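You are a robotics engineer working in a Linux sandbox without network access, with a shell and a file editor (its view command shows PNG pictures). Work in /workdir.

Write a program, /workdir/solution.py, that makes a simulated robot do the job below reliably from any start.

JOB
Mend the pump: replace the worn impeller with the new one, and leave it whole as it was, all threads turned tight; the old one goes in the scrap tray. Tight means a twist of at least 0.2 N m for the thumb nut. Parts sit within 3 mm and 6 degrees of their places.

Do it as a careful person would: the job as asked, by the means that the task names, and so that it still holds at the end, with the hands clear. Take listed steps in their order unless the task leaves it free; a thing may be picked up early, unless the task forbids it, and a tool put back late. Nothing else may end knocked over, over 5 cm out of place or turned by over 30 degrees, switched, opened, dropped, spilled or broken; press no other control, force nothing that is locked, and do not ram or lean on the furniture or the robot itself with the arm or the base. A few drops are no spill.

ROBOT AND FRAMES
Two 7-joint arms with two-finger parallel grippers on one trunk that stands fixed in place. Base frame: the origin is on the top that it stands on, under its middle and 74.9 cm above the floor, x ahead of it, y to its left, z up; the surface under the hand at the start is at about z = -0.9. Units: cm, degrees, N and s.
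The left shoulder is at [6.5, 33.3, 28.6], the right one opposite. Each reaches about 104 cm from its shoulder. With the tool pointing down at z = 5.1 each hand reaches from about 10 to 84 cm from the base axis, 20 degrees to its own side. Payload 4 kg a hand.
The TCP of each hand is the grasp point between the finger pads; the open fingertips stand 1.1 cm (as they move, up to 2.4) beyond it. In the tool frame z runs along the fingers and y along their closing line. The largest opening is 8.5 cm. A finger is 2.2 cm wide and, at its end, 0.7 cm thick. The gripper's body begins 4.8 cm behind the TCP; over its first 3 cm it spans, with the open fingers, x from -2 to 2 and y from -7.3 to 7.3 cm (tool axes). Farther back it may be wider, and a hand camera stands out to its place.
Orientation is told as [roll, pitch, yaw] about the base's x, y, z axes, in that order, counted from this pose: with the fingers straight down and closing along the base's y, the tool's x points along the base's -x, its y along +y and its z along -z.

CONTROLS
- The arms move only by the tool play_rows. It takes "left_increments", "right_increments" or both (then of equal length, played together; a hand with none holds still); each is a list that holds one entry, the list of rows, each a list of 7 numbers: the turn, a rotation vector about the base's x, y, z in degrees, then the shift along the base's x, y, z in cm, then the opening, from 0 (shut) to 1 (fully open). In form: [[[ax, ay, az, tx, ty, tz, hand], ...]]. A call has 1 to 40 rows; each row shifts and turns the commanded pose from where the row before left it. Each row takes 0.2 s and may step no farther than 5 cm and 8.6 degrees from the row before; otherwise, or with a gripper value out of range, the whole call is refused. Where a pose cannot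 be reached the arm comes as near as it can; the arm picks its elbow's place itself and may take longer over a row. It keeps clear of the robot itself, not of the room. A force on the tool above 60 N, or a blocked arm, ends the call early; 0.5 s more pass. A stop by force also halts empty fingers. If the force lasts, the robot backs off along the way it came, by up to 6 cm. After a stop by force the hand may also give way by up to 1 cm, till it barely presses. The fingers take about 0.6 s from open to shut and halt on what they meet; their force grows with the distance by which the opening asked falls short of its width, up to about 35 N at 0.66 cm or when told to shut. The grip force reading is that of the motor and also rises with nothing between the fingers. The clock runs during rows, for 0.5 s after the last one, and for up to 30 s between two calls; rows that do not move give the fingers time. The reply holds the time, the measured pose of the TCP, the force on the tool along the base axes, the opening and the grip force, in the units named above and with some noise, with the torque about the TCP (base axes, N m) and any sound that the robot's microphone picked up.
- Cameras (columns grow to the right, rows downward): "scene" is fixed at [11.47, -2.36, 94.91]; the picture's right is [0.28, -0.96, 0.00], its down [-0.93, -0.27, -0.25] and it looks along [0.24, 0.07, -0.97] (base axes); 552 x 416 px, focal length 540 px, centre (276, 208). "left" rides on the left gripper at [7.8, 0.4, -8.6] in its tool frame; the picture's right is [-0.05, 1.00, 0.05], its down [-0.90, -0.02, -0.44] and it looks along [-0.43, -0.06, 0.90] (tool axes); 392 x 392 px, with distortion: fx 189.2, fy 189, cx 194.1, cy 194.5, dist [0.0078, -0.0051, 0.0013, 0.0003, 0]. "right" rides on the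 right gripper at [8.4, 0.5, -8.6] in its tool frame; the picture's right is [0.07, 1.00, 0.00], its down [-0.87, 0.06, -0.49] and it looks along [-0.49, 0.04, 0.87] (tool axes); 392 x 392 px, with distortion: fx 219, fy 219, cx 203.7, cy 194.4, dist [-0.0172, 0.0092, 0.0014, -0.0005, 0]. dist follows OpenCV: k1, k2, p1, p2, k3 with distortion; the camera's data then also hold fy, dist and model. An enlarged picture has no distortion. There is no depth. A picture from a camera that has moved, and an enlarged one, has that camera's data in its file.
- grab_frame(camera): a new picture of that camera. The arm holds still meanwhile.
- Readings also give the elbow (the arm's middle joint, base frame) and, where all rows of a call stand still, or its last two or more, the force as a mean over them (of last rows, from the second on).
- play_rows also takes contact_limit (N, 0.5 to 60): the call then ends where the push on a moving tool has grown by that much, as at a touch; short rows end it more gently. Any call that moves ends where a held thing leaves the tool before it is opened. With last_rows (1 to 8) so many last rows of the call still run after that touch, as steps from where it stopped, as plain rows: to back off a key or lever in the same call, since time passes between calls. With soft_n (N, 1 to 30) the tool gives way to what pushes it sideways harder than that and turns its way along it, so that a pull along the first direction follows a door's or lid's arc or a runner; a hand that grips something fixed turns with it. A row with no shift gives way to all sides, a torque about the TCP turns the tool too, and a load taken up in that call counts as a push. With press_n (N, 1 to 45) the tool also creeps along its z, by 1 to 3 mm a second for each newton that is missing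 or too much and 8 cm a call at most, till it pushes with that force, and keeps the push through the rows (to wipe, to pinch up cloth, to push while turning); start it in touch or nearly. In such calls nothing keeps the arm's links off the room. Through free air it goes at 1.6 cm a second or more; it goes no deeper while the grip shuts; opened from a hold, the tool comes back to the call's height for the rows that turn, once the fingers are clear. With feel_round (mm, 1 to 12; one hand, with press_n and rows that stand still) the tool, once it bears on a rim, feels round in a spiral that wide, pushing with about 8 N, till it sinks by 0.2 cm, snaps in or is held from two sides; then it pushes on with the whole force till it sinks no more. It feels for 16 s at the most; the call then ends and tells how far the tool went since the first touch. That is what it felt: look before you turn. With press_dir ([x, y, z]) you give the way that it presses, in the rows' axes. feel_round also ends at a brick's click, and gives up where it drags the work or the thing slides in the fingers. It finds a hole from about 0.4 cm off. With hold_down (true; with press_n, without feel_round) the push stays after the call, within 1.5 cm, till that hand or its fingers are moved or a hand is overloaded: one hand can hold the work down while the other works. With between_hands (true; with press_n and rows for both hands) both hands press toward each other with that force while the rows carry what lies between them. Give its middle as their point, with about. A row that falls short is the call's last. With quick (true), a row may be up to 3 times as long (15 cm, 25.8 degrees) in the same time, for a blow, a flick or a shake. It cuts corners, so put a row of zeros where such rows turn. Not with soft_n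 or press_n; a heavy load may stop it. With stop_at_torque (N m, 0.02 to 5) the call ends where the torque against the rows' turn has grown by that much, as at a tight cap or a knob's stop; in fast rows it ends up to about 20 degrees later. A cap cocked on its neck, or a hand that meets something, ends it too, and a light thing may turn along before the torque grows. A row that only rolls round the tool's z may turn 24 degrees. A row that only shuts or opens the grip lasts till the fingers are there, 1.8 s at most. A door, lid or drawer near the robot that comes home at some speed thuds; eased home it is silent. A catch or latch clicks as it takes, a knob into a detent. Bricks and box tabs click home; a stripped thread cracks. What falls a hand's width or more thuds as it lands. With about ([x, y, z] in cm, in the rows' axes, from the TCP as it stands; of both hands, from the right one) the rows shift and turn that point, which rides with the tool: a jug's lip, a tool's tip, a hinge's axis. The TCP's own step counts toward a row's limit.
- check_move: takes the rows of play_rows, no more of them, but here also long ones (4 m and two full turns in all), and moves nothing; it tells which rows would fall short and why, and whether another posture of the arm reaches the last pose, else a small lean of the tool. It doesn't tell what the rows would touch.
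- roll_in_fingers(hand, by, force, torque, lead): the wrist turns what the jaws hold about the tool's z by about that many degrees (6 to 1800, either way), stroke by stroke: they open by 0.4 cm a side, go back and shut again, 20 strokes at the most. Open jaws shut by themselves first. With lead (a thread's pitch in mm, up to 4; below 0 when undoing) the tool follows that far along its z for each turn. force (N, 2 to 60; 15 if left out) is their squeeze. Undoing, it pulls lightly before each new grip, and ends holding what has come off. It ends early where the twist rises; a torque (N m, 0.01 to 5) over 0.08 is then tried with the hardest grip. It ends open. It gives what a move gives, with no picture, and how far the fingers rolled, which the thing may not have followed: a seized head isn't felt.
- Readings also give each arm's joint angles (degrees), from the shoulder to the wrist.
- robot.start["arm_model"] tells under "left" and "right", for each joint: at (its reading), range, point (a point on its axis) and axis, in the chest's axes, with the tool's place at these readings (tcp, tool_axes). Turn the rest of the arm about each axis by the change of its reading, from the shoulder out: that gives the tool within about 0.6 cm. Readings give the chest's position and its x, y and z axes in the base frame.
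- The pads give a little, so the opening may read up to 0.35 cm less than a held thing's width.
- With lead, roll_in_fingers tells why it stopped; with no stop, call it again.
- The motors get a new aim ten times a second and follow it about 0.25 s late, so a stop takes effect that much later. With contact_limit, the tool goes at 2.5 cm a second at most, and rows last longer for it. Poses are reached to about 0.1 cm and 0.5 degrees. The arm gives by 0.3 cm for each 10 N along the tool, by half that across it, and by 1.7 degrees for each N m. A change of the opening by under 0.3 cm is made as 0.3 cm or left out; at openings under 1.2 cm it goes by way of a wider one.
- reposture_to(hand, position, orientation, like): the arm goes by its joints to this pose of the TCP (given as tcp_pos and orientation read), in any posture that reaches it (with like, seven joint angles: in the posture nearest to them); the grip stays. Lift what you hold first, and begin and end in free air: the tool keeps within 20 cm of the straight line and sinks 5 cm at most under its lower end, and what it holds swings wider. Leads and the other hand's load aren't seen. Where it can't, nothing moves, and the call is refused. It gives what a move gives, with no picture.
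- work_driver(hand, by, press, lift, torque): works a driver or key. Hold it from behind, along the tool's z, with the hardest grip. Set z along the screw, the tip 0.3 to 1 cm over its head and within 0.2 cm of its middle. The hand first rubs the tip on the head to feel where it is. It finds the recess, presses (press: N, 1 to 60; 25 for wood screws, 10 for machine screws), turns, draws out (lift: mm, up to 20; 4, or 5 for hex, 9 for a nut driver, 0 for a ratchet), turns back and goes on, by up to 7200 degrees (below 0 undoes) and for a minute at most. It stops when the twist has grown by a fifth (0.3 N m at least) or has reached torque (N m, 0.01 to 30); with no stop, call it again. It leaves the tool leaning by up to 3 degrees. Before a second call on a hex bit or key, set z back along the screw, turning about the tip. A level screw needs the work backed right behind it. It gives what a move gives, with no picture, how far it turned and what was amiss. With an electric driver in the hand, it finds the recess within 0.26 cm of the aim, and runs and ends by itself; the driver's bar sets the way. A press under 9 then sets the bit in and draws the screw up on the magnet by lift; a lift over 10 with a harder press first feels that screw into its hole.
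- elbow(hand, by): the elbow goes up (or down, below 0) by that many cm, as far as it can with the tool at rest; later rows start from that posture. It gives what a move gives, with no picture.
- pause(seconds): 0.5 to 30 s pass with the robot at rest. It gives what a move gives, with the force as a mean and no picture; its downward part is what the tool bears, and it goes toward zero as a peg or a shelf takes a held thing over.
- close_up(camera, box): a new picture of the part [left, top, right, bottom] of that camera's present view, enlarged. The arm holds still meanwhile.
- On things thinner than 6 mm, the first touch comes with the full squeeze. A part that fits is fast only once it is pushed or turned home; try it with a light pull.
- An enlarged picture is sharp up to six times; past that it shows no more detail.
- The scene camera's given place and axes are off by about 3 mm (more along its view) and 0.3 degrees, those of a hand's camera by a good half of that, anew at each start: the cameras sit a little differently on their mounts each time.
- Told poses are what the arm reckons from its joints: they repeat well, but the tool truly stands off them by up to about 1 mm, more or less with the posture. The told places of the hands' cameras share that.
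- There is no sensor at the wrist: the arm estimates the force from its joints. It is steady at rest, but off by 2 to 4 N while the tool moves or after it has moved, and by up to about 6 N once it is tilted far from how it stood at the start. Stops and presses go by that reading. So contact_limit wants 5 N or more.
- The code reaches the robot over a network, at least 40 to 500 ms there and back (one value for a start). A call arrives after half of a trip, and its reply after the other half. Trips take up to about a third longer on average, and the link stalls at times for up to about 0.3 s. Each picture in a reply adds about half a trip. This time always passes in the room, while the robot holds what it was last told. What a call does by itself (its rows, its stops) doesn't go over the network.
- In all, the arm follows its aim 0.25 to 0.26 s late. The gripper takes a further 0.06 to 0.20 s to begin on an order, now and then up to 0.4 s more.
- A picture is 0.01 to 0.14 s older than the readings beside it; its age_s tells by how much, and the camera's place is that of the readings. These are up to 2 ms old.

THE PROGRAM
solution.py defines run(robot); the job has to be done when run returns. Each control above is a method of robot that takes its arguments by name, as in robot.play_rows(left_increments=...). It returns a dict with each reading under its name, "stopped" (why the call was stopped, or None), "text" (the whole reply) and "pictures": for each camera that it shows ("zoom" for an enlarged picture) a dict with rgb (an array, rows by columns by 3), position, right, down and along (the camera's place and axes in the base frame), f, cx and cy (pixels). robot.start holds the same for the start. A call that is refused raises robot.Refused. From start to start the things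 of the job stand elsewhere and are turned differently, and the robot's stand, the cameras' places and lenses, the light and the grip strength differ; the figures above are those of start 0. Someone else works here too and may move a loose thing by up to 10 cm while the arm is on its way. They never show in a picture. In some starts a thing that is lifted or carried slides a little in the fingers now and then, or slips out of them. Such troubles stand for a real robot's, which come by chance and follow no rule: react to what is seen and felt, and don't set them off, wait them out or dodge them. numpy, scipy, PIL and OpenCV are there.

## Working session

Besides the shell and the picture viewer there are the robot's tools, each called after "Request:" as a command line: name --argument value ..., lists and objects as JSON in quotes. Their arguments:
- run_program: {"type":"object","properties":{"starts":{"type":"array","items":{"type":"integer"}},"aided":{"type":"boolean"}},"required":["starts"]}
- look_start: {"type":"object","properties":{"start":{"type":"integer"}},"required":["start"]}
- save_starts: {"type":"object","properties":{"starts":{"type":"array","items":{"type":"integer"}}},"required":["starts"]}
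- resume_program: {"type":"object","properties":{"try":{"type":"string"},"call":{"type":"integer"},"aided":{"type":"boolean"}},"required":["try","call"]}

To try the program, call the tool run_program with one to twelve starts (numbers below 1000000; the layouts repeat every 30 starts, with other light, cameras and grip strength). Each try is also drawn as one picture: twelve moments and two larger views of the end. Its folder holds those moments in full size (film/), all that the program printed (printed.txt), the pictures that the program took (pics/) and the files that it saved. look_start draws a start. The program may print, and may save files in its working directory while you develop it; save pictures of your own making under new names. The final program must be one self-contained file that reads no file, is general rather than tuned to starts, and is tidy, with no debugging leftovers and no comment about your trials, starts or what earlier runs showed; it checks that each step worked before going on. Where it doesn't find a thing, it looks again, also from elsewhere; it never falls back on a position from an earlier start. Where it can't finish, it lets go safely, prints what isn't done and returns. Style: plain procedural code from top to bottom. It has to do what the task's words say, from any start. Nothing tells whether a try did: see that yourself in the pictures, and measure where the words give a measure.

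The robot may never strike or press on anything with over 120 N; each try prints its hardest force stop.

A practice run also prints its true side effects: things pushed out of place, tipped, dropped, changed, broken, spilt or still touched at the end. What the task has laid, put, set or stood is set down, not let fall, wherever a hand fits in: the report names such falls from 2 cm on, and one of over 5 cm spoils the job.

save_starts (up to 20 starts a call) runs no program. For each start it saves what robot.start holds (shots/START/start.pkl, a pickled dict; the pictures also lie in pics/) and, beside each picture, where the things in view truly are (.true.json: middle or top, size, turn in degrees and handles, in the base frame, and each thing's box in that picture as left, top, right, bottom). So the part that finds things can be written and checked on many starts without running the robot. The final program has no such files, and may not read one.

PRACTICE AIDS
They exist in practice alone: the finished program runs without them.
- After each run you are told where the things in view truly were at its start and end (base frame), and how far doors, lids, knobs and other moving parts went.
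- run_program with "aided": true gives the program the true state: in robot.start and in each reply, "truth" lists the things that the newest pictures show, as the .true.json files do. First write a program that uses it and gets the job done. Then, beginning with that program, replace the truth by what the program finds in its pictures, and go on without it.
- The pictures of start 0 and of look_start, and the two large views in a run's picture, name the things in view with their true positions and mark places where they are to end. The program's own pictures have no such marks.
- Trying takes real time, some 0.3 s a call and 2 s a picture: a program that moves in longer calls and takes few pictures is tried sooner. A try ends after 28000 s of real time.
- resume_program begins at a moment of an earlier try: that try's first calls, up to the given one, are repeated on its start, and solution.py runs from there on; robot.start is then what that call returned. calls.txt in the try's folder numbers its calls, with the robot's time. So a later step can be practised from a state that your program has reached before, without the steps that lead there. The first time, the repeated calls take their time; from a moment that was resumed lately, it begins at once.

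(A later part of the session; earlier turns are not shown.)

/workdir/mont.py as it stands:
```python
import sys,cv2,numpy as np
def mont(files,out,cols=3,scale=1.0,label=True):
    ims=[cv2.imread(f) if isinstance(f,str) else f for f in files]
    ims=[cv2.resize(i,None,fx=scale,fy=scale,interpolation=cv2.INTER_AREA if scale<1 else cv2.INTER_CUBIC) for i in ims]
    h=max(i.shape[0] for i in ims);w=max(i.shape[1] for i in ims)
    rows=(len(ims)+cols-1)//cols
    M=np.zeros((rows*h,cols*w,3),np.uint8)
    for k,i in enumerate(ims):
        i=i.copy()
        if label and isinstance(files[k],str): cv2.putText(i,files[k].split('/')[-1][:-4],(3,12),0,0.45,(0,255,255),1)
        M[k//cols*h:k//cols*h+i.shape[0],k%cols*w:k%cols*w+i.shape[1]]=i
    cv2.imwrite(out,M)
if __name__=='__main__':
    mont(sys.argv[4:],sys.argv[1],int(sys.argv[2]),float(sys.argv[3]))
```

Request:
run_program --starts '[31,32,33,34,35,36,37,38,46,51,57,58]'

```text
start 31: the program ran to its end; ended at 508 s after 283 calls; force stops 0; side effects: wr pump cover is still touched; picture: runs/020_start31/film.png
truly, at the start (base frame, cm): impeller middle [6.6, 14.9, 0.7], turned 154.0 degrees; inlet ring middle [20.1, 3.9, 8.5], turned -60.0 degrees; pump cover middle [20.1, 3.9, 11.2], turned -60.0 degrees; thumb nut middle [16.9, 9.4, 9.6], turned -147.0 degrees; thumb nut middle [23.4, -1.7, 9.7], turned 120.0 degrees; scrap top [21.2, -18.8, 0.0], turned -47.0 degrees; hair mousse can middle [33.7, 42.4, 9.0], turned 18.0 degrees; leaflet middle [45.5, 9.9, 12.0], turned -73.0 degrees; scrap tray middle [21.2, -18.8, 1.0], turned -47.0 degrees; silk wash bottle middle [34.2, -42.3, 11.0], turned -126.0 degrees; laundry detergent middle [66.6, -27.4, 13.9], turned -163.0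 degrees
truly, at the end (base frame, cm): impeller middle [6.6, 14.9, 0.7], turned 154.0 degrees; inlet ring middle [14.1, 70.0, 28.2], turned 30.0 degrees; pump cover middle [14.1, 70.0, 30.9], turned 30.0 degrees; retaining cap middle [20.1, 3.9, 9.5], turned -60.0 degrees; thumb nut middle [6.0, -14.1, 0.3], turned -29.0 degrees; thumb nut middle [36.2, -18.0, 0.3], turned 45.0 degrees; worn impeller middle [20.1, 3.9, 7.5], turned -60.0 degrees; scrap top [21.2, -18.8, 0.0], turned -47.0 degrees; silk wash bottle middle [34.2, -42.3, 11.0], turned -126.0 degrees; hair mousse can middle [33.7, 42.4, 9.0], turned 18.0 degrees
Trying to take off the cover: the cover didn't come to rest on the table.
Trying to take off the cover: the cover didn't come to rest on the table.
Not done: take off the cover; take off the ring; take off the cap; take off the worn impeller; fit the new impeller; fit the cap;

start 32: the program ran to its end; ended at 1118 s after 593 calls; force stops 1, the hardest at 98 N; side effects: none; picture: runs/020_start32/film.png
truly, at the start (base frame, cm): impeller middle [15.5, 16.2, 0.5], turned 72.0 degrees; inlet ring middle [34.9, 6.2, 8.4], turned -93.0 degrees; pump cover middle [34.9, 6.3, 11.2], turned -93.0 degrees; thumb nut middle [35.3, 12.7, 9.5], turned -93.0 degrees; thumb nut middle [34.5, -0.2, 9.7], turned -150.0 degrees; scrap top [33.4, -12.2, -0.2], turned -79.0 degrees; scrap tray middle [33.4, -12.2, 0.8], turned -79.0 degrees; leaflet middle [58.4, 4.2, 11.7], turned -108.0 degrees
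truly, at the end (base frame, cm): impeller middle [34.9, 6.3, 7.4], turned 27.0 degrees; inlet ring middle [34.9, 6.1, 8.4], turned -93.0 degrees; pump cover middle [34.9, 6.3, 11.2], turned -93.0 degrees; retaining cap middle [34.9, 6.2, 9.4], turned -93.0 degrees; thumb nut middle [35.3, 12.7, 9.5], turned -24.0 degrees; thumb nut middle [34.5, -0.2, 9.7], turned 38.0 degrees; worn impeller middle [34.3, -8.8, 0.9], turned -90.0 degrees; scrap top [33.4, -12.2, -0.2], turned -79.0 degrees; scrap tray middle [33.4, -12.2, 0.8], turned -79.0 degrees; leaflet middle [58.4, 4.2, 11.7], turned -108.0 degrees
Trying to fit the first nut: the first nut doesn't get tight.
Trying to fit the first nut: the part slipped out of the fingers.
Not done: fit the first nut.

start 33: the program ran to its end; ended at 514 s after 286 calls; force stops 0; side effects: none; picture: runs/020_start33/film.png
truly, at the start (base frame, cm): impeller middle [42.4, 23.5, 0.3], turned 102.0 degrees; inlet ring middle [34.5, 12.5, 8.6], turned -88.0 degrees; pump cover middle [34.5, 12.5, 11.5], turned -88.0 degrees; thumb nut middle [34.3, 19.4, 9.8], turned -88.0 degrees; thumb nut middle [34.7, 5.6, 9.8], turned -88.0 degrees; scrap top [37.1, -7.4, -0.5], turned -179.0 degrees; scrap tray middle [37.1, -7.4, 0.6], turned -179.0 degrees; leaflet middle [67.2, 11.3, 11.8], turned -82.0 degrees; silk wash bottle middle [71.8, -24.1, 10.5], turned 52.0 degrees
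truly, at the end (base frame, cm): impeller middle [42.4, 23.5, 0.3], turned 102.0 degrees; inlet ring middle [54.1, -17.9, 0.1], turned -88.0 degrees; pump cover middle [14.0, 14.0, 2.1], turned -88.0 degrees; retaining cap middle [48.1, 4.1, -0.1], turned -88.0 degrees; thumb nut middle [24.1, 26.1, -0.1], turned 32.0 degrees; thumb nut middle [22.0, 0.1, -0.1], turned 77.0 degrees; worn impeller middle [34.5, 12.5, 9.7], turned -89.0 degrees; scrap top [37.1, -7.4, -0.5], turned -179.0 degrees; scrap tray middle [37.1, -7.4, 0.6], turned -179.0 degrees; leaflet middle [67.2, 11.3, 11.8], turned -82.0 degrees
Trying to take off the worn impeller: the worn impeller doesn't come off.
Trying to take off the worn impeller: the worn impeller doesn't come off.
Not done: take off the worn impeller; fit the new impeller; fit the cap; fit the ring; fit the cover; fit the second nut; fit the

start 34: the program ran to its end; ended at 931 s after 469 calls; force stops 0; side effects: none; picture: runs/020_start34/film.png
truly, at the start (base frame, cm): impeller middle [49.4, -6.9, 0.7], turned 96.0 degrees; inlet ring middle [56.7, 9.2, 9.2], turned 13.0 degrees; pump cover middle [56.7, 9.2, 12.1], turned 13.0 degrees; thumb nut middle [50.0, 7.7, 10.4], turned 13.0 degrees; thumb nut middle [63.5, 10.7, 10.5], turned -179.0 degrees; scrap top [71.4, 12.2, -0.1], turned 0.0 degrees; leaflet middle [41.6, 30.6, 12.3], turned 33.0 degrees
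truly, at the end (base frame, cm): impeller middle [56.8, 9.2, 8.1], turned 72.0 degrees; inlet ring middle [56.8, 9.1, 9.2], turned 13.0 degrees; pump cover middle [56.8, 9.2, 12.1], turned 13.0 degrees; thumb nut middle [50.0, 7.7, 10.5], turned 179.0 degrees; thumb nut middle [72.0, 30.1, 0.3], turned 112.0 degrees; worn impeller middle [72.1, 12.7, 1.1], turned 30.0 degrees; scrap top [71.4, 12.2, -0.1], turned 0.0 degrees; leaflet middle [41.6, 30.6, 12.3], turned 33.0 degrees; scrap tray middle [71.4, 12.2, 0.9], turned 0.0 degrees
Trying to fit the second nut: the second nut doesn't get tight.
Trying to fit the second nut: the part slipped out of the fingers.
Not done: fit the second nut; fit the first nut.

start 35: the program crashed; ended at 1095 s after 511 calls; force stops 0; side effects: wr pump nut0 was turned back after it was tightened; picture: runs/020_start35/film.png
truly, at the start (base frame, cm): impeller middle [25.6, 30.5, 0.9], turned 173.0 degrees; inlet ring middle [30.3, 15.9, 8.6], turned -83.0 degrees; pump cover middle [30.3, 15.9, 11.3], turned -83.0 degrees; thumb nut middle [29.6, 22.3, 9.8], turned 46.0 degrees; thumb nut middle [31.1, 9.6, 9.7], turned -83.0 degrees; scrap top [20.0, 1.9, 0.1], turned 37.0 degrees; leaflet middle [62.3, 14.0, 13.4], turned -94.0 degrees; scrap tray middle [20.0, 1.9, 1.1], turned 37.0 degrees; laundry detergent middle [34.1, -27.2, 14.0], turned -9.0 degrees
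truly, at the end (base frame, cm): impeller middle [30.3, 15.9, 7.6], turned 156.0 degrees; inlet ring middle [30.4, 16.0, 8.6], turned -83.0 degrees; pump cover middle [30.4, 16.0, 11.3], turned -83.0 degrees; thumb nut middle [29.6, 22.3, 9.7], turned 109.0 degrees; thumb nut middle [38.1, 0.0, 0.5], turned -128.0 degrees; worn impeller middle [20.5, 1.8, 1.2], turned -120.0 degrees; scrap top [20.0, 1.9, 0.1], turned 37.0 degrees; scrap tray middle [20.0, 1.9, 1.1], turned 37.0 degrees; leaflet middle [62.3, 14.0, 13.4], turned -94.0 degrees
Trying to fit the second nut: the second nut doesn't get tight.
Trying to fit the second nut: the right arm fell short.
Not done: fit the second nut; fit the first nut.
Traceback (most recent call last):
  File "solution.py", line 1217, in run
    clear_hands(job)
    ~~~~~~~~~~~^^^^^
  File "solution.py", line 1177, in clear_hands
    move(job, hand, np.r_[tcp[:2], max(tcp[2], min(34, highest_reach(job, hand, tcp, axes)))], axes)
    ~~~~^^^^^^^^^^^^^^^^^^^^^^^^^^^^^^^^^^^^^^^^^^^^^^^^^^^^^^^^^^^^^^^^^^^^^^^^^^^^^^^^^^^^^^^^^^^^
  File "solution.py", line 397, in move
    follow(job, hand, poses_between(job, hand, tool(job, hand), (np.array(pos, float), axes)))
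    ~~~~~~^^^^^^^^^^^^^^^^^^^^^^^^^^^^^^^^^^^^^^^^^^^^^^^^^^^^^^^^^^^^^^^^^^^^^^^^^^^^^^^^^^^^
  File "solution.py", line 391, in follow
    stopped = play(job, hand, rows + [row(job, hand)])
  File "solution.py", line 353, in play
    raise RuntimeError("the part slipped out of the fingers")
RuntimeError: the part slipped out of the fingers

start 36: the program ran to its end; ended at 1103 s after 493 calls; force stops 0; side effects: none; picture: runs/020_start36/film.png
truly, at the start (base frame, cm): impeller middle [26.6, 22.0, 0.4], turned 100.0 degrees; inlet ring middle [27.3, 2.5, 8.3], turned -104.0 degrees; pump cover middle [27.3, 2.5, 11.1], turned -104.0 degrees; retaining cap middle [27.3, 2.5, 9.3], turned -104.0 degrees; thumb nut middle [28.8, 8.8, 9.5], turned 64.0 degrees; thumb nut middle [25.8, -3.8, 9.5], turned -124.0 degrees; worn impeller middle [27.3, 2.5, 7.3], turned -104.0 degrees; scrap top [11.3, -7.8, -0.3], turned -121.0 degrees; small spray bottle middle [43.9, 34.7, 10.5], turned 6.0 degrees; bathroom spray middle [32.1, -19.4, 12.8], turned 139.0 degrees; leaflet middle [57.3, -5.1, 11.5], turned -92.0 degrees; scrap tray middle [11.3, -7.8, 0.9], turned -121.0 degrees
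truly, at the end (base frame, cm): impeller middle [27.3, 2.6, 7.3], turned 136.0 degrees; inlet ring middle [27.3, 2.5, 8.3], turned -104.0 degrees; pump cover middle [27.3, 2.6, 11.1], turned -104.0 degrees; retaining cap middle [27.3, 2.5, 9.3], turned -98.0 degrees; thumb nut middle [28.8, 8.8, 9.4], turned -123.0 degrees; thumb nut middle [25.8, -3.8, 9.4], turned -6.0 degrees; worn impeller middle [12.5, -7.1, 0.8], turned -126.0 degrees; scrap top [11.3, -7.8, -0.3], turned -121.0 degrees; bathroom spray middle [32.1, -19.4, 12.8], turned 139.0 degrees; scrap tray middle [11.3, -7.8, 0.9], turned -121.0 degrees; leaflet middle [57.3, -5.1, 11.5], turned -92.0 degrees
The pump is mended.

start 37: the program ran to its end; ended at 422 s after 242 calls; force stops 0; side effects: wr pump cover is still touched; picture: runs/020_start37/film.png
truly, at the start (base frame, cm): impeller middle [37.2, 15.5, 0.9], turned -141.0 degrees; inlet ring middle [29.0, 5.4, 9.4], turned -100.0 degrees; pump cover middle [29.0, 5.4, 12.3], turned -100.0 degrees; thumb nut middle [30.2, 12.2, 10.6], turned -151.0 degrees; thumb nut middle [27.8, -1.5, 10.7], turned 114.0 degrees; scrap top [35.4, -14.0, 0.1], turned -165.0 degrees; scrap tray middle [35.4, -14.0, 1.1], turned -165.0 degrees; leaflet middle [60.4, 1.7, 13.2], turned -99.0 degrees
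truly, at the end (base frame, cm): impeller middle [37.2, 15.5, 0.9], turned -141.0 degrees; inlet ring middle [55.9, -34.1, 28.0], turned -144.0 degrees; pump cover middle [55.9, -34.1, 31.0], turned -144.0 degrees; retaining cap middle [29.0, 5.4, 10.4], turned -100.0 degrees; thumb nut middle [30.0, 24.0, 0.5], turned -104.0 degrees; thumb nut middle [16.1, 14.1, 0.5], turned 155.0 degrees; worn impeller middle [29.0, 5.4, 8.3], turned -100.0 degrees; scrap top [35.4, -14.0, 0.1], turned -165.0 degrees; travel wash tube middle [45.1, -41.3, 6.7], turned 6.0 degrees; scrap tray middle [35.4, -14.0, 1.1], turned -165.0 degrees; leaflet middle [60.4, 1.7, 13.2], turned -99.0 degrees
Trying to take off the cover: the cover didn't come to rest on the table.
Trying to take off the cover: the cover didn't come to rest on the table.
Not done: take off the cover; take off the ring; take off the cap; take off the worn impeller; fit the new impeller; fit the cap;

start 38: the program ran to its end; ended at 357 s after 189 calls; force stops 0; side effects: wr pump cover is still touched; picture: runs/020_start38/film.png
truly, at the start (base frame, cm): impeller middle [25.9, 13.3, 1.0], turned -100.0 degrees; inlet ring middle [30.5, -1.9, 9.2], turned -99.0 degrees; pump cover middle [30.5, -1.9, 12.1], turned -99.0 degrees; retaining cap middle [30.5, -1.9, 10.2], turned -99.0 degrees; thumb nut middle [31.6, 4.8, 10.5], turned 127.0 degrees; thumb nut middle [29.4, -8.7, 10.5], turned 33.0 degrees; worn impeller middle [30.5, -1.9, 8.1], turned -99.0 degrees; scrap top [34.3, -19.6, 0.2], turned -88.0 degrees; linen spray can middle [43.2, 9.0, 9.6], turned 117.0 degrees; bathroom spray middle [40.4, 25.8, 13.2], turned -97.0 degrees; scrap tray middle [34.3, -19.6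, 1.4], turned -88.0 degrees; leaflet middle [58.2, -15.4, 13.0], turned -107.0 degrees
truly, at the end (base frame, cm): impeller middle [25.9, 13.3, 1.0], turned -100.0 degrees; inlet ring middle [68.1, 38.0, 28.0], turned -54.0 degrees; pump cover middle [68.1, 38.0, 30.9], turned -54.0 degrees; retaining cap middle [30.5, -1.9, 10.2], turned -99.0 degrees; thumb nut middle [16.0, -12.2, 0.6], turned 10.0 degrees; thumb nut middle [18.0, 6.1, 0.6], turned -39.0 degrees; worn impeller middle [30.5, -1.9, 8.1], turned -99.0 degrees; scrap top [34.3, -19.6, 0.2], turned -88.0 degrees; bathroom spray middle [40.4, 25.8, 13.2], turned -97.0 degrees
Trying to take off the cover: the cover didn't come to rest on the table.
Trying to take off the cover: the cover didn't come to rest on the table.
Not done: take off the cover; take off the ring; take off the cap; take off the worn impeller; fit the new impeller; fit the cap;

start 46: the program ran to its end; ended at 460 s after 256 calls; force stops 0; side effects: wr inlet ring is still touched; picture: runs/020_start46/film.png
truly, at the start (base frame, cm): impeller middle [29.0, 14.8, 0.6], turned -87.0 degrees; inlet ring middle [37.1, 10.4, 8.8], turned -101.0 degrees; pump cover middle [37.1, 10.4, 11.6], turned -101.0 degrees; thumb nut middle [38.4, 17.0, 9.9], turned -101.0 degrees; thumb nut middle [35.8, 3.8, 9.9], turned -101.0 degrees; scrap top [25.6, -16.4, -0.2], turned -102.0 degrees; leaflet middle [58.9, 6.7, 12.2], turned -119.0 degrees; small spray bottle middle [48.8, 39.1, 10.7], turned -164.0 degrees; scrap tray middle [25.6, -16.4, 1.0], turned -102.0 degrees
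truly, at the end (base frame, cm): impeller middle [29.0, 14.8, 0.6], turned -87.0 degrees; inlet ring middle [55.8, -26.7, 31.9], turned -147.0 degrees; pump cover middle [14.0, 14.1, 2.4], turned -102.0 degrees; retaining cap middle [37.1, 10.4, 9.8], turned -101.0 degrees; thumb nut middle [30.0, 26.0, 0.2], turned -56.0 degrees; thumb nut middle [24.0, 0.1, 0.2], turned -100.0 degrees; worn impeller middle [37.1, 10.4, 7.7], turned -101.0 degrees; scrap top [25.6, -16.4, -0.2], turned -102.0 degrees; soap pads box middle [73.1, -19.4, 4.9], turned -169.0 degrees; small spray bottle middle [48.8, 39.1, 10.7], turned -164.0 degrees; leaflet middle [58.9, 6.7, 12.2], turned -119.0 degrees
Trying to take off the ring: the ring didn't come to rest on the table.
Trying to take off the ring: the ring didn't come to rest on the table.
Not done: take off the ring; take off the cap; take off the worn impeller; fit the new impeller; fit the cap; fit the ring; fit th

start 51: the program ran to its end; ended at 490 s after 258 calls; force stops 0; side effects: wr pump cover is still touched; picture: runs/020_start51/film.png
truly, at the start (base frame, cm): impeller middle [18.7, 20.4, 1.0], turned -73.0 degrees; inlet ring middle [34.1, 15.5, 9.8], turned -83.0 degrees; pump cover middle [34.1, 15.5, 12.9], turned -83.0 degrees; thumb nut middle [33.2, 22.7, 11.2], turned -37.0 degrees; thumb nut middle [34.9, 8.3, 11.1], turned 3.0 degrees; scrap top [33.2, -5.4, 0.1], turned -117.0 degrees; leaflet middle [54.6, 14.5, 13.1], turned -79.0 degrees; scrap tray middle [33.2, -5.4, 1.2], turned -117.0 degrees; travel wash tube middle [60.0, -20.6, 6.7], turned -158.0 degrees
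truly, at the end (base frame, cm): impeller middle [18.7, 20.4, 1.0], turned -73.0 degrees; inlet ring middle [57.9, -36.0, 27.8], turned -128.0 degrees; pump cover middle [57.9, -35.9, 30.9], turned -128.0 degrees; retaining cap middle [34.1, 15.5, 10.9], turned -83.0 degrees; thumb nut middle [23.9, 32.2, 0.6], turned -150.0 degrees; thumb nut middle [20.1, 2.0, 0.6], turned -67.0 degrees; worn impeller middle [34.1, 15.5, 8.7], turned -83.0 degrees; scrap top [33.2, -5.4, 0.1], turned -117.0 degrees; travel wash tube middle [60.0, -20.6, 6.7], turned -158.0 degrees
Trying to take off the cover: the cover didn't come to rest on the table.
Trying to take off the cover: the cover didn't come to rest on the table.
Not done: take off the cover; take off the ring; take off the cap; take off the worn impeller; fit the new impeller; fit the cap;

start 57: the program ran to its end; ended at 1209 s after 573 calls; force stops 0; side effects: none; picture: runs/020_start57/film.png
truly, at the start (base frame, cm): impeller middle [44.9, 1.7, 0.9], turned 150.0 degrees; pump cover middle [61.7, 5.4, 12.0], turned 3.0 degrees; thumb nut middle [54.9, 5.0, 10.2], turned 3.0 degrees; thumb nut middle [68.5, 5.8, 10.3], turned -27.0 degrees; scrap top [96.0, -4.3, 0.1], turned 4.0 degrees; leaflet middle [58.9, 30.6, 12.4], turned 7.0 degrees
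truly, at the end (base frame, cm): inlet ring middle [61.7, 5.4, 9.1], turned 3.0 degrees; pump cover middle [61.7, 5.3, 12.0], turned 3.0 degrees; thumb nut middle [54.9, 5.0, 10.2], turned 80.0 degrees; thumb nut middle [68.5, 5.8, 10.2], turned 77.0 degrees; worn impeller middle [96.9, -4.6, 1.3], turned -4.0 degrees; scrap top [96.1, -4.3, 0.1], turned 4.0 degrees; bathroom spray middle [91.9, 17.5, 13.2], turned -48.0 degrees; leaflet middle [58.9, 30.6, 12.4], turned 7.0 degrees; scrap tray middle [96.1, -4.3, 1.2], turned 4.0 degrees
The pump is mended.

start 58: the program ran to its end; ended at 530 s after 239 calls; force stops 0; side effects: wr pump cover is still touched; picture: runs/020_start58/film.png
truly, at the start (base frame, cm): impeller middle [63.7, -4.6, 0.3], turned 98.0 degrees; inlet ring middle [47.5, -5.6, 8.1], turned 167.0 degrees; pump cover middle [47.5, -5.6, 10.9], turned 167.0 degrees; thumb nut middle [53.7, -7.0, 9.2], turned 167.0 degrees; thumb nut middle [41.2, -4.2, 9.3], turned 119.0 degrees; scrap top [16.7, 7.4, -0.4], turned 138.0 degrees; leaflet middle [42.2, -30.7, 13.3], turned -175.0 degrees; bathroom spray middle [56.8, 18.0, 12.7], turned 89.0 degrees
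truly, at the end (base frame, cm): impeller middle [63.7, -4.6, 0.3], turned 98.0 degrees; inlet ring middle [47.5, -5.6, 8.1], turned 167.0 degrees; pump cover middle [41.2, 18.5, 31.0], turned 167.0 degrees; retaining cap middle [47.5, -5.6, 9.1], turned 167.0 degrees; thumb nut middle [58.1, 4.0, 0.0], turned 94.0 degrees; thumb nut middle [36.2, 8.2, 0.0], turned 33.0 degrees; worn impeller middle [47.5, -5.6, 7.1], turned 167.0 degrees; scrap top [16.7, 7.4, -0.4], turned 138.0 degrees; bathroom spray middle [56.8, 18.0, 12.7], turned 89.0 degrees; scrap tray middle [16.7, 7.4, 0.8], turned 138.0 degrees
Trying to take off the cover: the right arm fell short.
Trying to take off the cover: the right arm fell short.
Not done: take off the cover; take off the ring; take off the cap; take off the worn impeller; fit the new impeller; fit the cap;
```

```bash
cd /workdir; for k in 31 32 33 34 35 46 58; do echo "== $k"; grep -v '^cal' runs/020_start$k/log.txt | sed -E 's/([-0-9.]+\/[-0-9.]+ ){6,}(([-0-9.]+\/[-0-9.]+ ){2})/.. \2/' | tail -n 4 | cut -c1-900; done; grep -h '^cal' runs/020_*/log.txt | paste - - | cut -c1-170
```

```text
== 31
second nut > table left 0.36 t 267; look pump (-0.03 0.03) 0.96; break None -45.00; .. 0.04/-0.18 0.27/-0.27 learn (-0.02 0.03 0.00) 1.01 0.93; hold (-0.09 -0.03 0.00) 1.00 | (-0.10 -0.02 -0.00) 0.64 1.02 ; look table (0.08 -0.12) 0.99; 
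cover > table left 0.01 t 457; look pump (-0.02 0.01) 0.86; learn (0.00 -0.02 -0.01) 1.00 0.72; hold (0.03 -0.01 -0.00) 0.85 | (0.01 -0.01 0.02) 0.22 0.87 ; Trying to take off the cover: the cover didn't come to rest on the table.
hold (-0.06 -0.02 -0.00) 0.88 | (-0.07 -0.02 -0.01) 0.30 0.90 ; Trying to take off the cover: the cover didn't come to rest on the table.
Not done: take off the cover; take off the ring; take off the cap; take off the worn impeller; fit the new impeller; fit the cap; fit the ring; fit the cover; fit the second nut; fit the first nut.
== 32
first nut > pump right 0.64 t 887; look table (-0.02 -0.02) 0.84; learn (0.01 0.02 -0.01) 0.99 0.78; hold (-0.01 0.03 0.00) 0.82 | (0.00 0.03 -0.03) 0.42 0.84 ; enter 0.65 of 1.07; seated 0.65 popsnap (0.00 1.70 1.70); 0.19 0.07 tighten None 120.00; tighten None 120.00; tighten None 120.00; tighten None 120.00; tighten None 120.00; tighten None 120.00; tighten None 120.00; tighten None 120.00; tighten None 120.00; tighten None 120.00; tighten None 120.00; tighten None 120.00; Trying to fit the first nut: the first nut doesn't get tight.

first nut > pump right 0.89 t 1101; look pump (-0.03 -0.10) 0.64; learn (-0.03 -0.00 0.01) 1.01 0.64; Trying to fit the first nut: the part slipped out of the fingers.
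Not done: fit the first nut.
== 33
worn impeller > tray right 0.00 t 467; look pump (-0.01 0.01) 0.68; learn (0.01 -0.04 -0.01) 1.00 0.59; Trying to take off the worn impeller: the worn impeller doesn't come off.

worn impeller > tray right 0.00 t 489; look pump (-0.03 0.00) 0.80; learn (0.00 -0.03 -0.00) 1.00 0.63; Trying to take off the worn impeller: the worn impeller doesn't come off.
Not done: take off the worn impeller; fit the new impeller; fit the cap; fit the ring; fit the cover; fit the second nut; fit the first nut.
== 34
second nut > pump left 0.22 t 674; look table (0.01 -0.00) 0.88; learn (-0.05 -0.01 0.00) 1.00 0.84; hold (-0.10 0.01 0.00) 0.95 | (-0.11 0.01 -0.01) 0.64 0.98 ; enter 0.50 of 1.15; seated 0.50 popsnap (2.80 -0.80 0.70); 0.00 0.06 tighten None 120.00; tighten None 120.00; tighten None 120.00; tighten None 120.00; tighten None 120.00; tighten None 120.00; tighten None 120.00; tighten None 120.00; tighten None 120.00; tighten None 120.00; tighten None 120.00; tighten None 120.00; Trying to fit the second nut: the second nut doesn't get tight.

second nut > pump left 0.43 t 911; look pump (-0.08 -0.00) 0.88; learn (0.00 0.02 0.00) 1.00 0.83; Trying to fit the second nut: the part slipped out of the fingers.
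Not done: fit the second nut; fit the first nut.
== 35
second nut > pump right 0.16 t 783; look table (-0.05 0.03) 0.93; learn (-0.05 0.02 0.01) 1.01 0.91; hold (-0.09 0.00 0.00) 0.80 | (-0.19 -0.01 0.13) 0.45 0.86 SLID; enter 1.01 of 1.06; feel : it sank and bears again, or  0.45; seated 0.45 popsnap (-0.20 0.70 2.70); -0.05 0.04 -0.20 0.06 -0.06 0.05 0.02 -0.02 -0.05 tighten None 120.00; tighten None 120.00; tighten None 120.00; tighten None 120.00; tighten None 120.00; tighten None 120.00; tighten None 120.00; tighten None 120.00; tighten None 120.00; tighten None 120.00; tighten None 120.00; tighten the twist at 31.00; Trying to fit the second nut: the second nut doesn't get tight.

second nut > pump right 0.26 t 1073; look pump (-0.02 -0.05) 0.82; learn (-0.02 0.02 -0.00) 1.00 0.76; Trying to fit the second nut: the right arm fell short.
Not done: fit the second nut; fit the first nut.
== 46
cover > table right 0.04 t 383; look pump (-0.01 -0.01) 0.91; learn (-0.07 -0.03 -0.00) 1.00 0.82; hold (-0.08 -0.01 -0.00) 0.96 | (-0.07 -0.00 -0.05) 0.27 0.98 ; look table (0.01 -0.02) 1.19; 
ring > table right 0.07 t 416; look pump (-0.02 0.04) 0.93; learn (-0.05 -0.03 0.01) 1.01 0.68; hold (0.03 -0.02 0.00) 0.55 | (-0.12 -0.05 -0.29) 6.45 0.72 SLID; Trying to take off the ring: the ring didn't come to rest on the table.
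hold (-0.09 -0.02 -0.00) 0.73 | (-0.08 -0.01 -0.05) 0.42 0.73 ; Trying to take off the ring: the ring didn't come to rest on the table.
Not done: take off the ring; take off the cap; take off the worn impeller; fit the new impeller; fit the cap; fit the ring; fit the cover; fit the second nut; fit the first nut.
== 58
second nut > table right 0.23 t 282; look pump (-0.01 0.04) 0.82; break None -45.00; .. 0.06/0.09 0.27/0.03 learn (-0.01 0.02 -0.00) 1.00 0.89; hold (-0.09 0.03 -0.00) 0.83 | (-0.02 0.03 -0.10) 0.13 0.90 SLID; look table (-0.00 0.09) 0.93; 
cover > table right 0.05 t 498; look pump (-0.01 -0.02) 0.81; learn (-0.02 0.03 -0.01) 1.00 0.74; Trying to take off the cover: the right arm fell short.
Trying to take off the cover: the right arm fell short.
Not done: take off the cover; take off the ring; take off the cap; take off the worn impeller; fit the new impeller; fit the cap; fit the ring; fit the cover; fit the second nut; fit the first nut.
cal left [20.155  3.867  8.147  0.249  0.244  0.995] [0.047] [-0.6 -0.6 -0.7 -0.6] 0.92	cal [ 0.249  0.244 -0.244] [20.155  3.867 -0.386] 1.0088 -59.8
cal right [20.142  3.857  8.819 -0.13   0.073  1.005] [0.051] [0.3 0.2 0.4 0.2] 0.85	cal [-0.13   0.073  0.457] [20.142  3.857 -0.423] 1.014 -59.7
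cal left [34.88   6.229  8.407  0.06   0.096  0.995] [0.082] [-0.4  0.  -0.4 -0.5] 0.75	cal [0.06  0.096 0.08 ] [34.88   6.229 -0.486] 1.013 -93.4
cal right [34.949  6.282  8.42   0.113 -0.087  1.007] [0.063] [ 0.1 -0.1  0.4 -0.1] 0.77	cal [ 0.113 -0.087  0.141] [34.949  6.282 -0.545] 1.0199 -93.4
cal left [ 3.4484e+01  1.2527e+01  8.9520e+00 -1.5000e-02  1.9600e-01  1.0000e+00] [0.063] [0.4 0.4 0.4 0.6] 0.82	cal [-0.015  0.196  0.446] [34.484 12.527 -0.896] 1.0807
cal right [34.485 12.489  8.538 -0.036  0.065  1.001] [0.04] [-0.1  0.  -0.1  0. ] 0.69	cal [-0.036  0.065  0.067] [34.485 12.489 -0.933] 1.0818 -88.2
cal left [ 5.684e+01  9.235e+00  9.234e+00 -1.190e-01  1.400e-02  9.930e-01] [0.053] [0.4 0.7 0.2 0.7] 0.82	cal [-0.119  0.014  0.1  ] [56.84   9.235 -0.381] 1.0936 13.0
cal right [56.776  9.173  9.236 -0.215  0.118  1.005] [0.07] [-0.2  0.1 -0.2 -0.3] 0.84	cal [-0.215  0.118  0.226] [56.776  9.173 -0.513] 1.0996 12.9
cal left [30.319 15.866  8.674 -0.055  0.123  0.997] [0.022] [0.2 0.1 0.4 0.4] 0.84	cal [-0.055  0.123  0.188] [30.319 15.866 -0.313] 1.0114 -83.3
cal right [30.273 15.936  8.386  0.031  0.068  1.002] [0.041] [ 0.   0.1 -0.2  0.1] 0.82	cal [ 0.031  0.068 -0.062] [30.273 15.936 -0.354] 1.0129 -83.3
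cal left [27.215  2.715  7.65   0.381  0.11   0.989] [0.053] [-0.5 -0.8 -0.4 -0.4] 0.77	cal [ 0.381  0.11  -0.284] [27.215  2.715 -1.025] 1.0297 -103.8
cal right [27.318  2.56   8.399 -0.079 -0.101  0.992] [0.026] [0.4 0.4 0.3 0.4] 0.89	cal [-0.079 -0.101  0.228] [27.318  2.56  -0.776] 1.0214 -103.6
cal left [28.99   5.343  9.489 -0.1    0.113  1.01 ] [0.029] [-0.8 -0.5 -0.6 -0.8] 0.83	cal [-0.1    0.113  0.275] [28.99   5.343 -0.362] 1.1007 -99.9
cal right [ 2.8952e+01  5.3220e+00  8.9980e+00  2.7000e-02 -7.6000e-02  1.0020e+00] [0.042] [ 0.1 -0.2  0.2  0.1] 0.78	cal [ 0.027 -0.076 -0.175] [28.952  5.322 -0.406] 1
cal left [ 3.0548e+01 -1.9090e+00  9.1550e+00  8.3000e-02  2.0000e-02  1.0070e+00] [0.041] [-0.2 -0.1 -0.1 -0.2] 0.77	cal [0.083 0.02  0.127] [30.548 -1.909 -0.34 ] 1.076
cal right [ 3.0509e+01 -1.9390e+00  9.0350e+00  1.3000e-02 -1.4000e-01  9.9300e-01] [0.031] [-0.  -0.1 -0.2  0. ] 0.83	cal [ 0.013 -0.14  -0.064] [30.509 -1.939 -0.259] 1
cal left [37.124 10.434  8.259  0.145  0.156  1.003] [0.057] [0.1 0.2 0.3 0.1] 0.84	cal [ 0.145  0.156 -0.312] [37.124 10.434 -0.669] 1.0621 -101.4
cal right [3.7114e+01 1.0405e+01 8.6790e+00 4.0000e-03 3.7000e-02 9.9900e-01] [0.049] [ 0.   0.  -0.   0.1] 0.85	cal [0.004 0.037 0.062] [37.114 10.405 -0.622] 1.061 -101
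cal left [ 3.4097e+01  1.5474e+01  9.9780e+00 -2.4000e-02  8.8000e-02  1.0010e+00] [0.053] [0.1 0.1 0.1 0.4] 0.72	cal [-0.024  0.088  0.277] [34.097 15.474 -0.237] 1.1423
cal right [34.022 15.518  9.946 -0.173  0.282  0.999] [0.064] [-0.1 -0.1 -0.2  0.2] 0.76	cal [-0.173  0.282  0.231] [34.022 15.518 -0.221] 1.1414 -83.4
cal left [61.664  5.369  9.084  0.117  0.257  0.99 ] [0.069] [-0.2 -0.1 -0.3 -0.1] 0.77	cal [0.117 0.257 0.128] [61.664  5.369 -0.371] 1.072 3.3
cal right [61.682  5.387  8.935  0.075  0.074  1.   ] [0.033] [-0.1  0.  -0.2 -0.2] 0.82	cal [0.075 0.074 0.01 ] [61.682  5.387 -0.401] 1.072 3.3
cal left [47.463 -5.632  8.021  0.213  0.164  1.011] [0.04] [0.1 0.1 0.2 0.2] 0.82	cal [0.213 0.164 0.024] [47.463 -5.632 -0.833] 1.0149 167.2
cal right [ 4.7417e+01 -5.5660e+00  7.9360e+00 -9.1000e-02  4.2000e-02  9.9900e-01] [0.039] [-0.3 -0.4 -0.3 -0.2] 0.78	cal [-0.091  0.042 -0.059] [47.417 -5.566 -0.833] 1
```

```bash
cd /workdir
python3 mont.py m0.png 4 1 $(ls runs/020_start46/pics/*.png | tail -4) $(ls runs/020_start37/pics/*.png | tail -4) $(ls runs/020_start33/pics/*.png | tail -4); python3 mont.py m1.png 3 1 runs/020_start58/film/{09,10,11}*; tail -12 runs/020_start58/calls.txt; grep -h -o "SLID" runs/020_*/log.txt | wc -l; grep -o "hold[^;]*SLID" runs/020_*/log.txt
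```

```text
228 508.4 s play_rows
229 509.7 s play_rows
230 511.0 s play_rows
231 512.8 s play_rows
232 513.3 s close_up
233 518.2 s play_rows
234 521.4 s play_rows
235 523.5 s play_rows
236 525.1 s play_rows
237 527.3 s play_rows
238 528.4 s play_rows
239 529.7 s play_rows
25
runs/020_start31/log.txt:hold (-0.10 0.01 -0.00) 0.90 | (-0.19 0.02 0.09) 0.83 0.95 SLID
runs/020_start32/log.txt:hold (0.03 0.01 0.00) 0.66 | (0.11 0.02 -0.21) 1.56 0.86 SLID
runs/020_start32/log.txt:hold (-0.03 -0.03 -0.00) 0.79 | (0.00 -0.03 -0.12) 1.49 0.92 SLID
runs/020_start34/log.txt:hold (-0.03 0.01 -0.00) 0.82 | (-0.03 0.02 -0.03) 0.86 0.88 SLID
runs/020_start34/log.txt:hold (-0.02 -0.02 0.00) 0.87 | (-0.01 -0.01 -0.09) 1.54 0.93 SLID
runs/020_start34/log.txt:hold (-0.03 0.00 -0.00) 0.81 | (0.02 0.01 -0.06) 0.50 0.87 SLID
runs/020_start35/log.txt:hold (-0.12 -0.01 -0.00) 0.87 | (-0.09 -0.01 -0.05) 0.24 0.92 SLID
runs/020_start35/log.txt:hold (-0.14 -0.01 -0.00) 0.82 | (-0.07 -0.00 -0.10) 0.27 0.89 SLID
runs/020_start35/log.txt:hold (-0.03 -0.01 -0.00) 0.90 | (-0.01 -0.01 -0.08) 0.24 0.96 SLID
runs/020_start35/log.txt:hold (-0.07 0.03 0.00) 0.79 | (-0.02 0.04 -0.08) 0.45 0.88 SLID
runs/020_start35/log.txt:hold (0.04 0.04 -0.00) 0.77 | (0.09 0.03 -0.13) 0.83 0.96 SLID
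runs/020_start35/log.txt:hold (-0.09 0.00 0.00) 0.80 | (-0.19 -0.01 0.13) 0.45 0.86 SLID
runs/020_start36/log.txt:hold (0.03 0.01 -0.00) 0.89 | (0.05 -0.00 -0.07) 0.20 0.96 SLID
runs/020_start36/log.txt:hold (-0.00 -0.03 -0.00) 0.67 | (0.00 -0.01 -0.04) 1.10 0.74 SLID
runs/020_start36/log.txt:hold (0.00 -0.03 -0.00) 0.87 | (-0.01 -0.03 -0.01) 1.01 0.99 SLID
runs/020_start36/log.txt:hold (-0.06 -0.00 -0.00) 0.62 | (0.06 -0.01 -0.30) 2.96 0.82 SLID
runs/020_start36/log.txt:hold (-0.04 -0.02 0.00) 0.77 | (-0.02 -0.03 -0.08) 1.37 0.96 SLID
runs/020_start36/log.txt:hold (-0.03 0.02 -0.00) 0.77 | (0.02 0.01 -0.07) 0.12 0.86 SLID
runs/020_start38/log.txt:hold (-0.02 0.00 -0.00) 0.82 | (-0.06 -0.01 0.05) 0.36 0.92 SLID
runs/020_start46/log.txt:hold (0.03 -0.02 0.00) 0.55 | (-0.12 -0.05 -0.29) 6.45 0.72 SLID
runs/020_start51/log.txt:hold (-0.05 0.02 0.00) 0.67 | (-0.09 -0.01 0.06) 0.93 0.72 SLID
runs/020_start51/log.txt:hold (-0.02 -0.00 -0.00) 0.90 | (0.02 -0.02 -0.05) 0.13 0.95 SLID
runs/020_start57/log.txt:hold (-0.01 -0.03 -0.00) 0.84 | (0.02 -0.03 -0.05) 0.68 0.89 SLID
runs/020_start57/log.txt:hold (-0.12 -0.04 0.00) 0.74 | (-0.06 -0.01 -0.09) 0.56 0.85 SLID
runs/020_start58/log.txt:hold (-0.09 0.03 -0.00) 0.83 | (-0.02 0.03 -0.10) 0.13 0.90 SLID
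```

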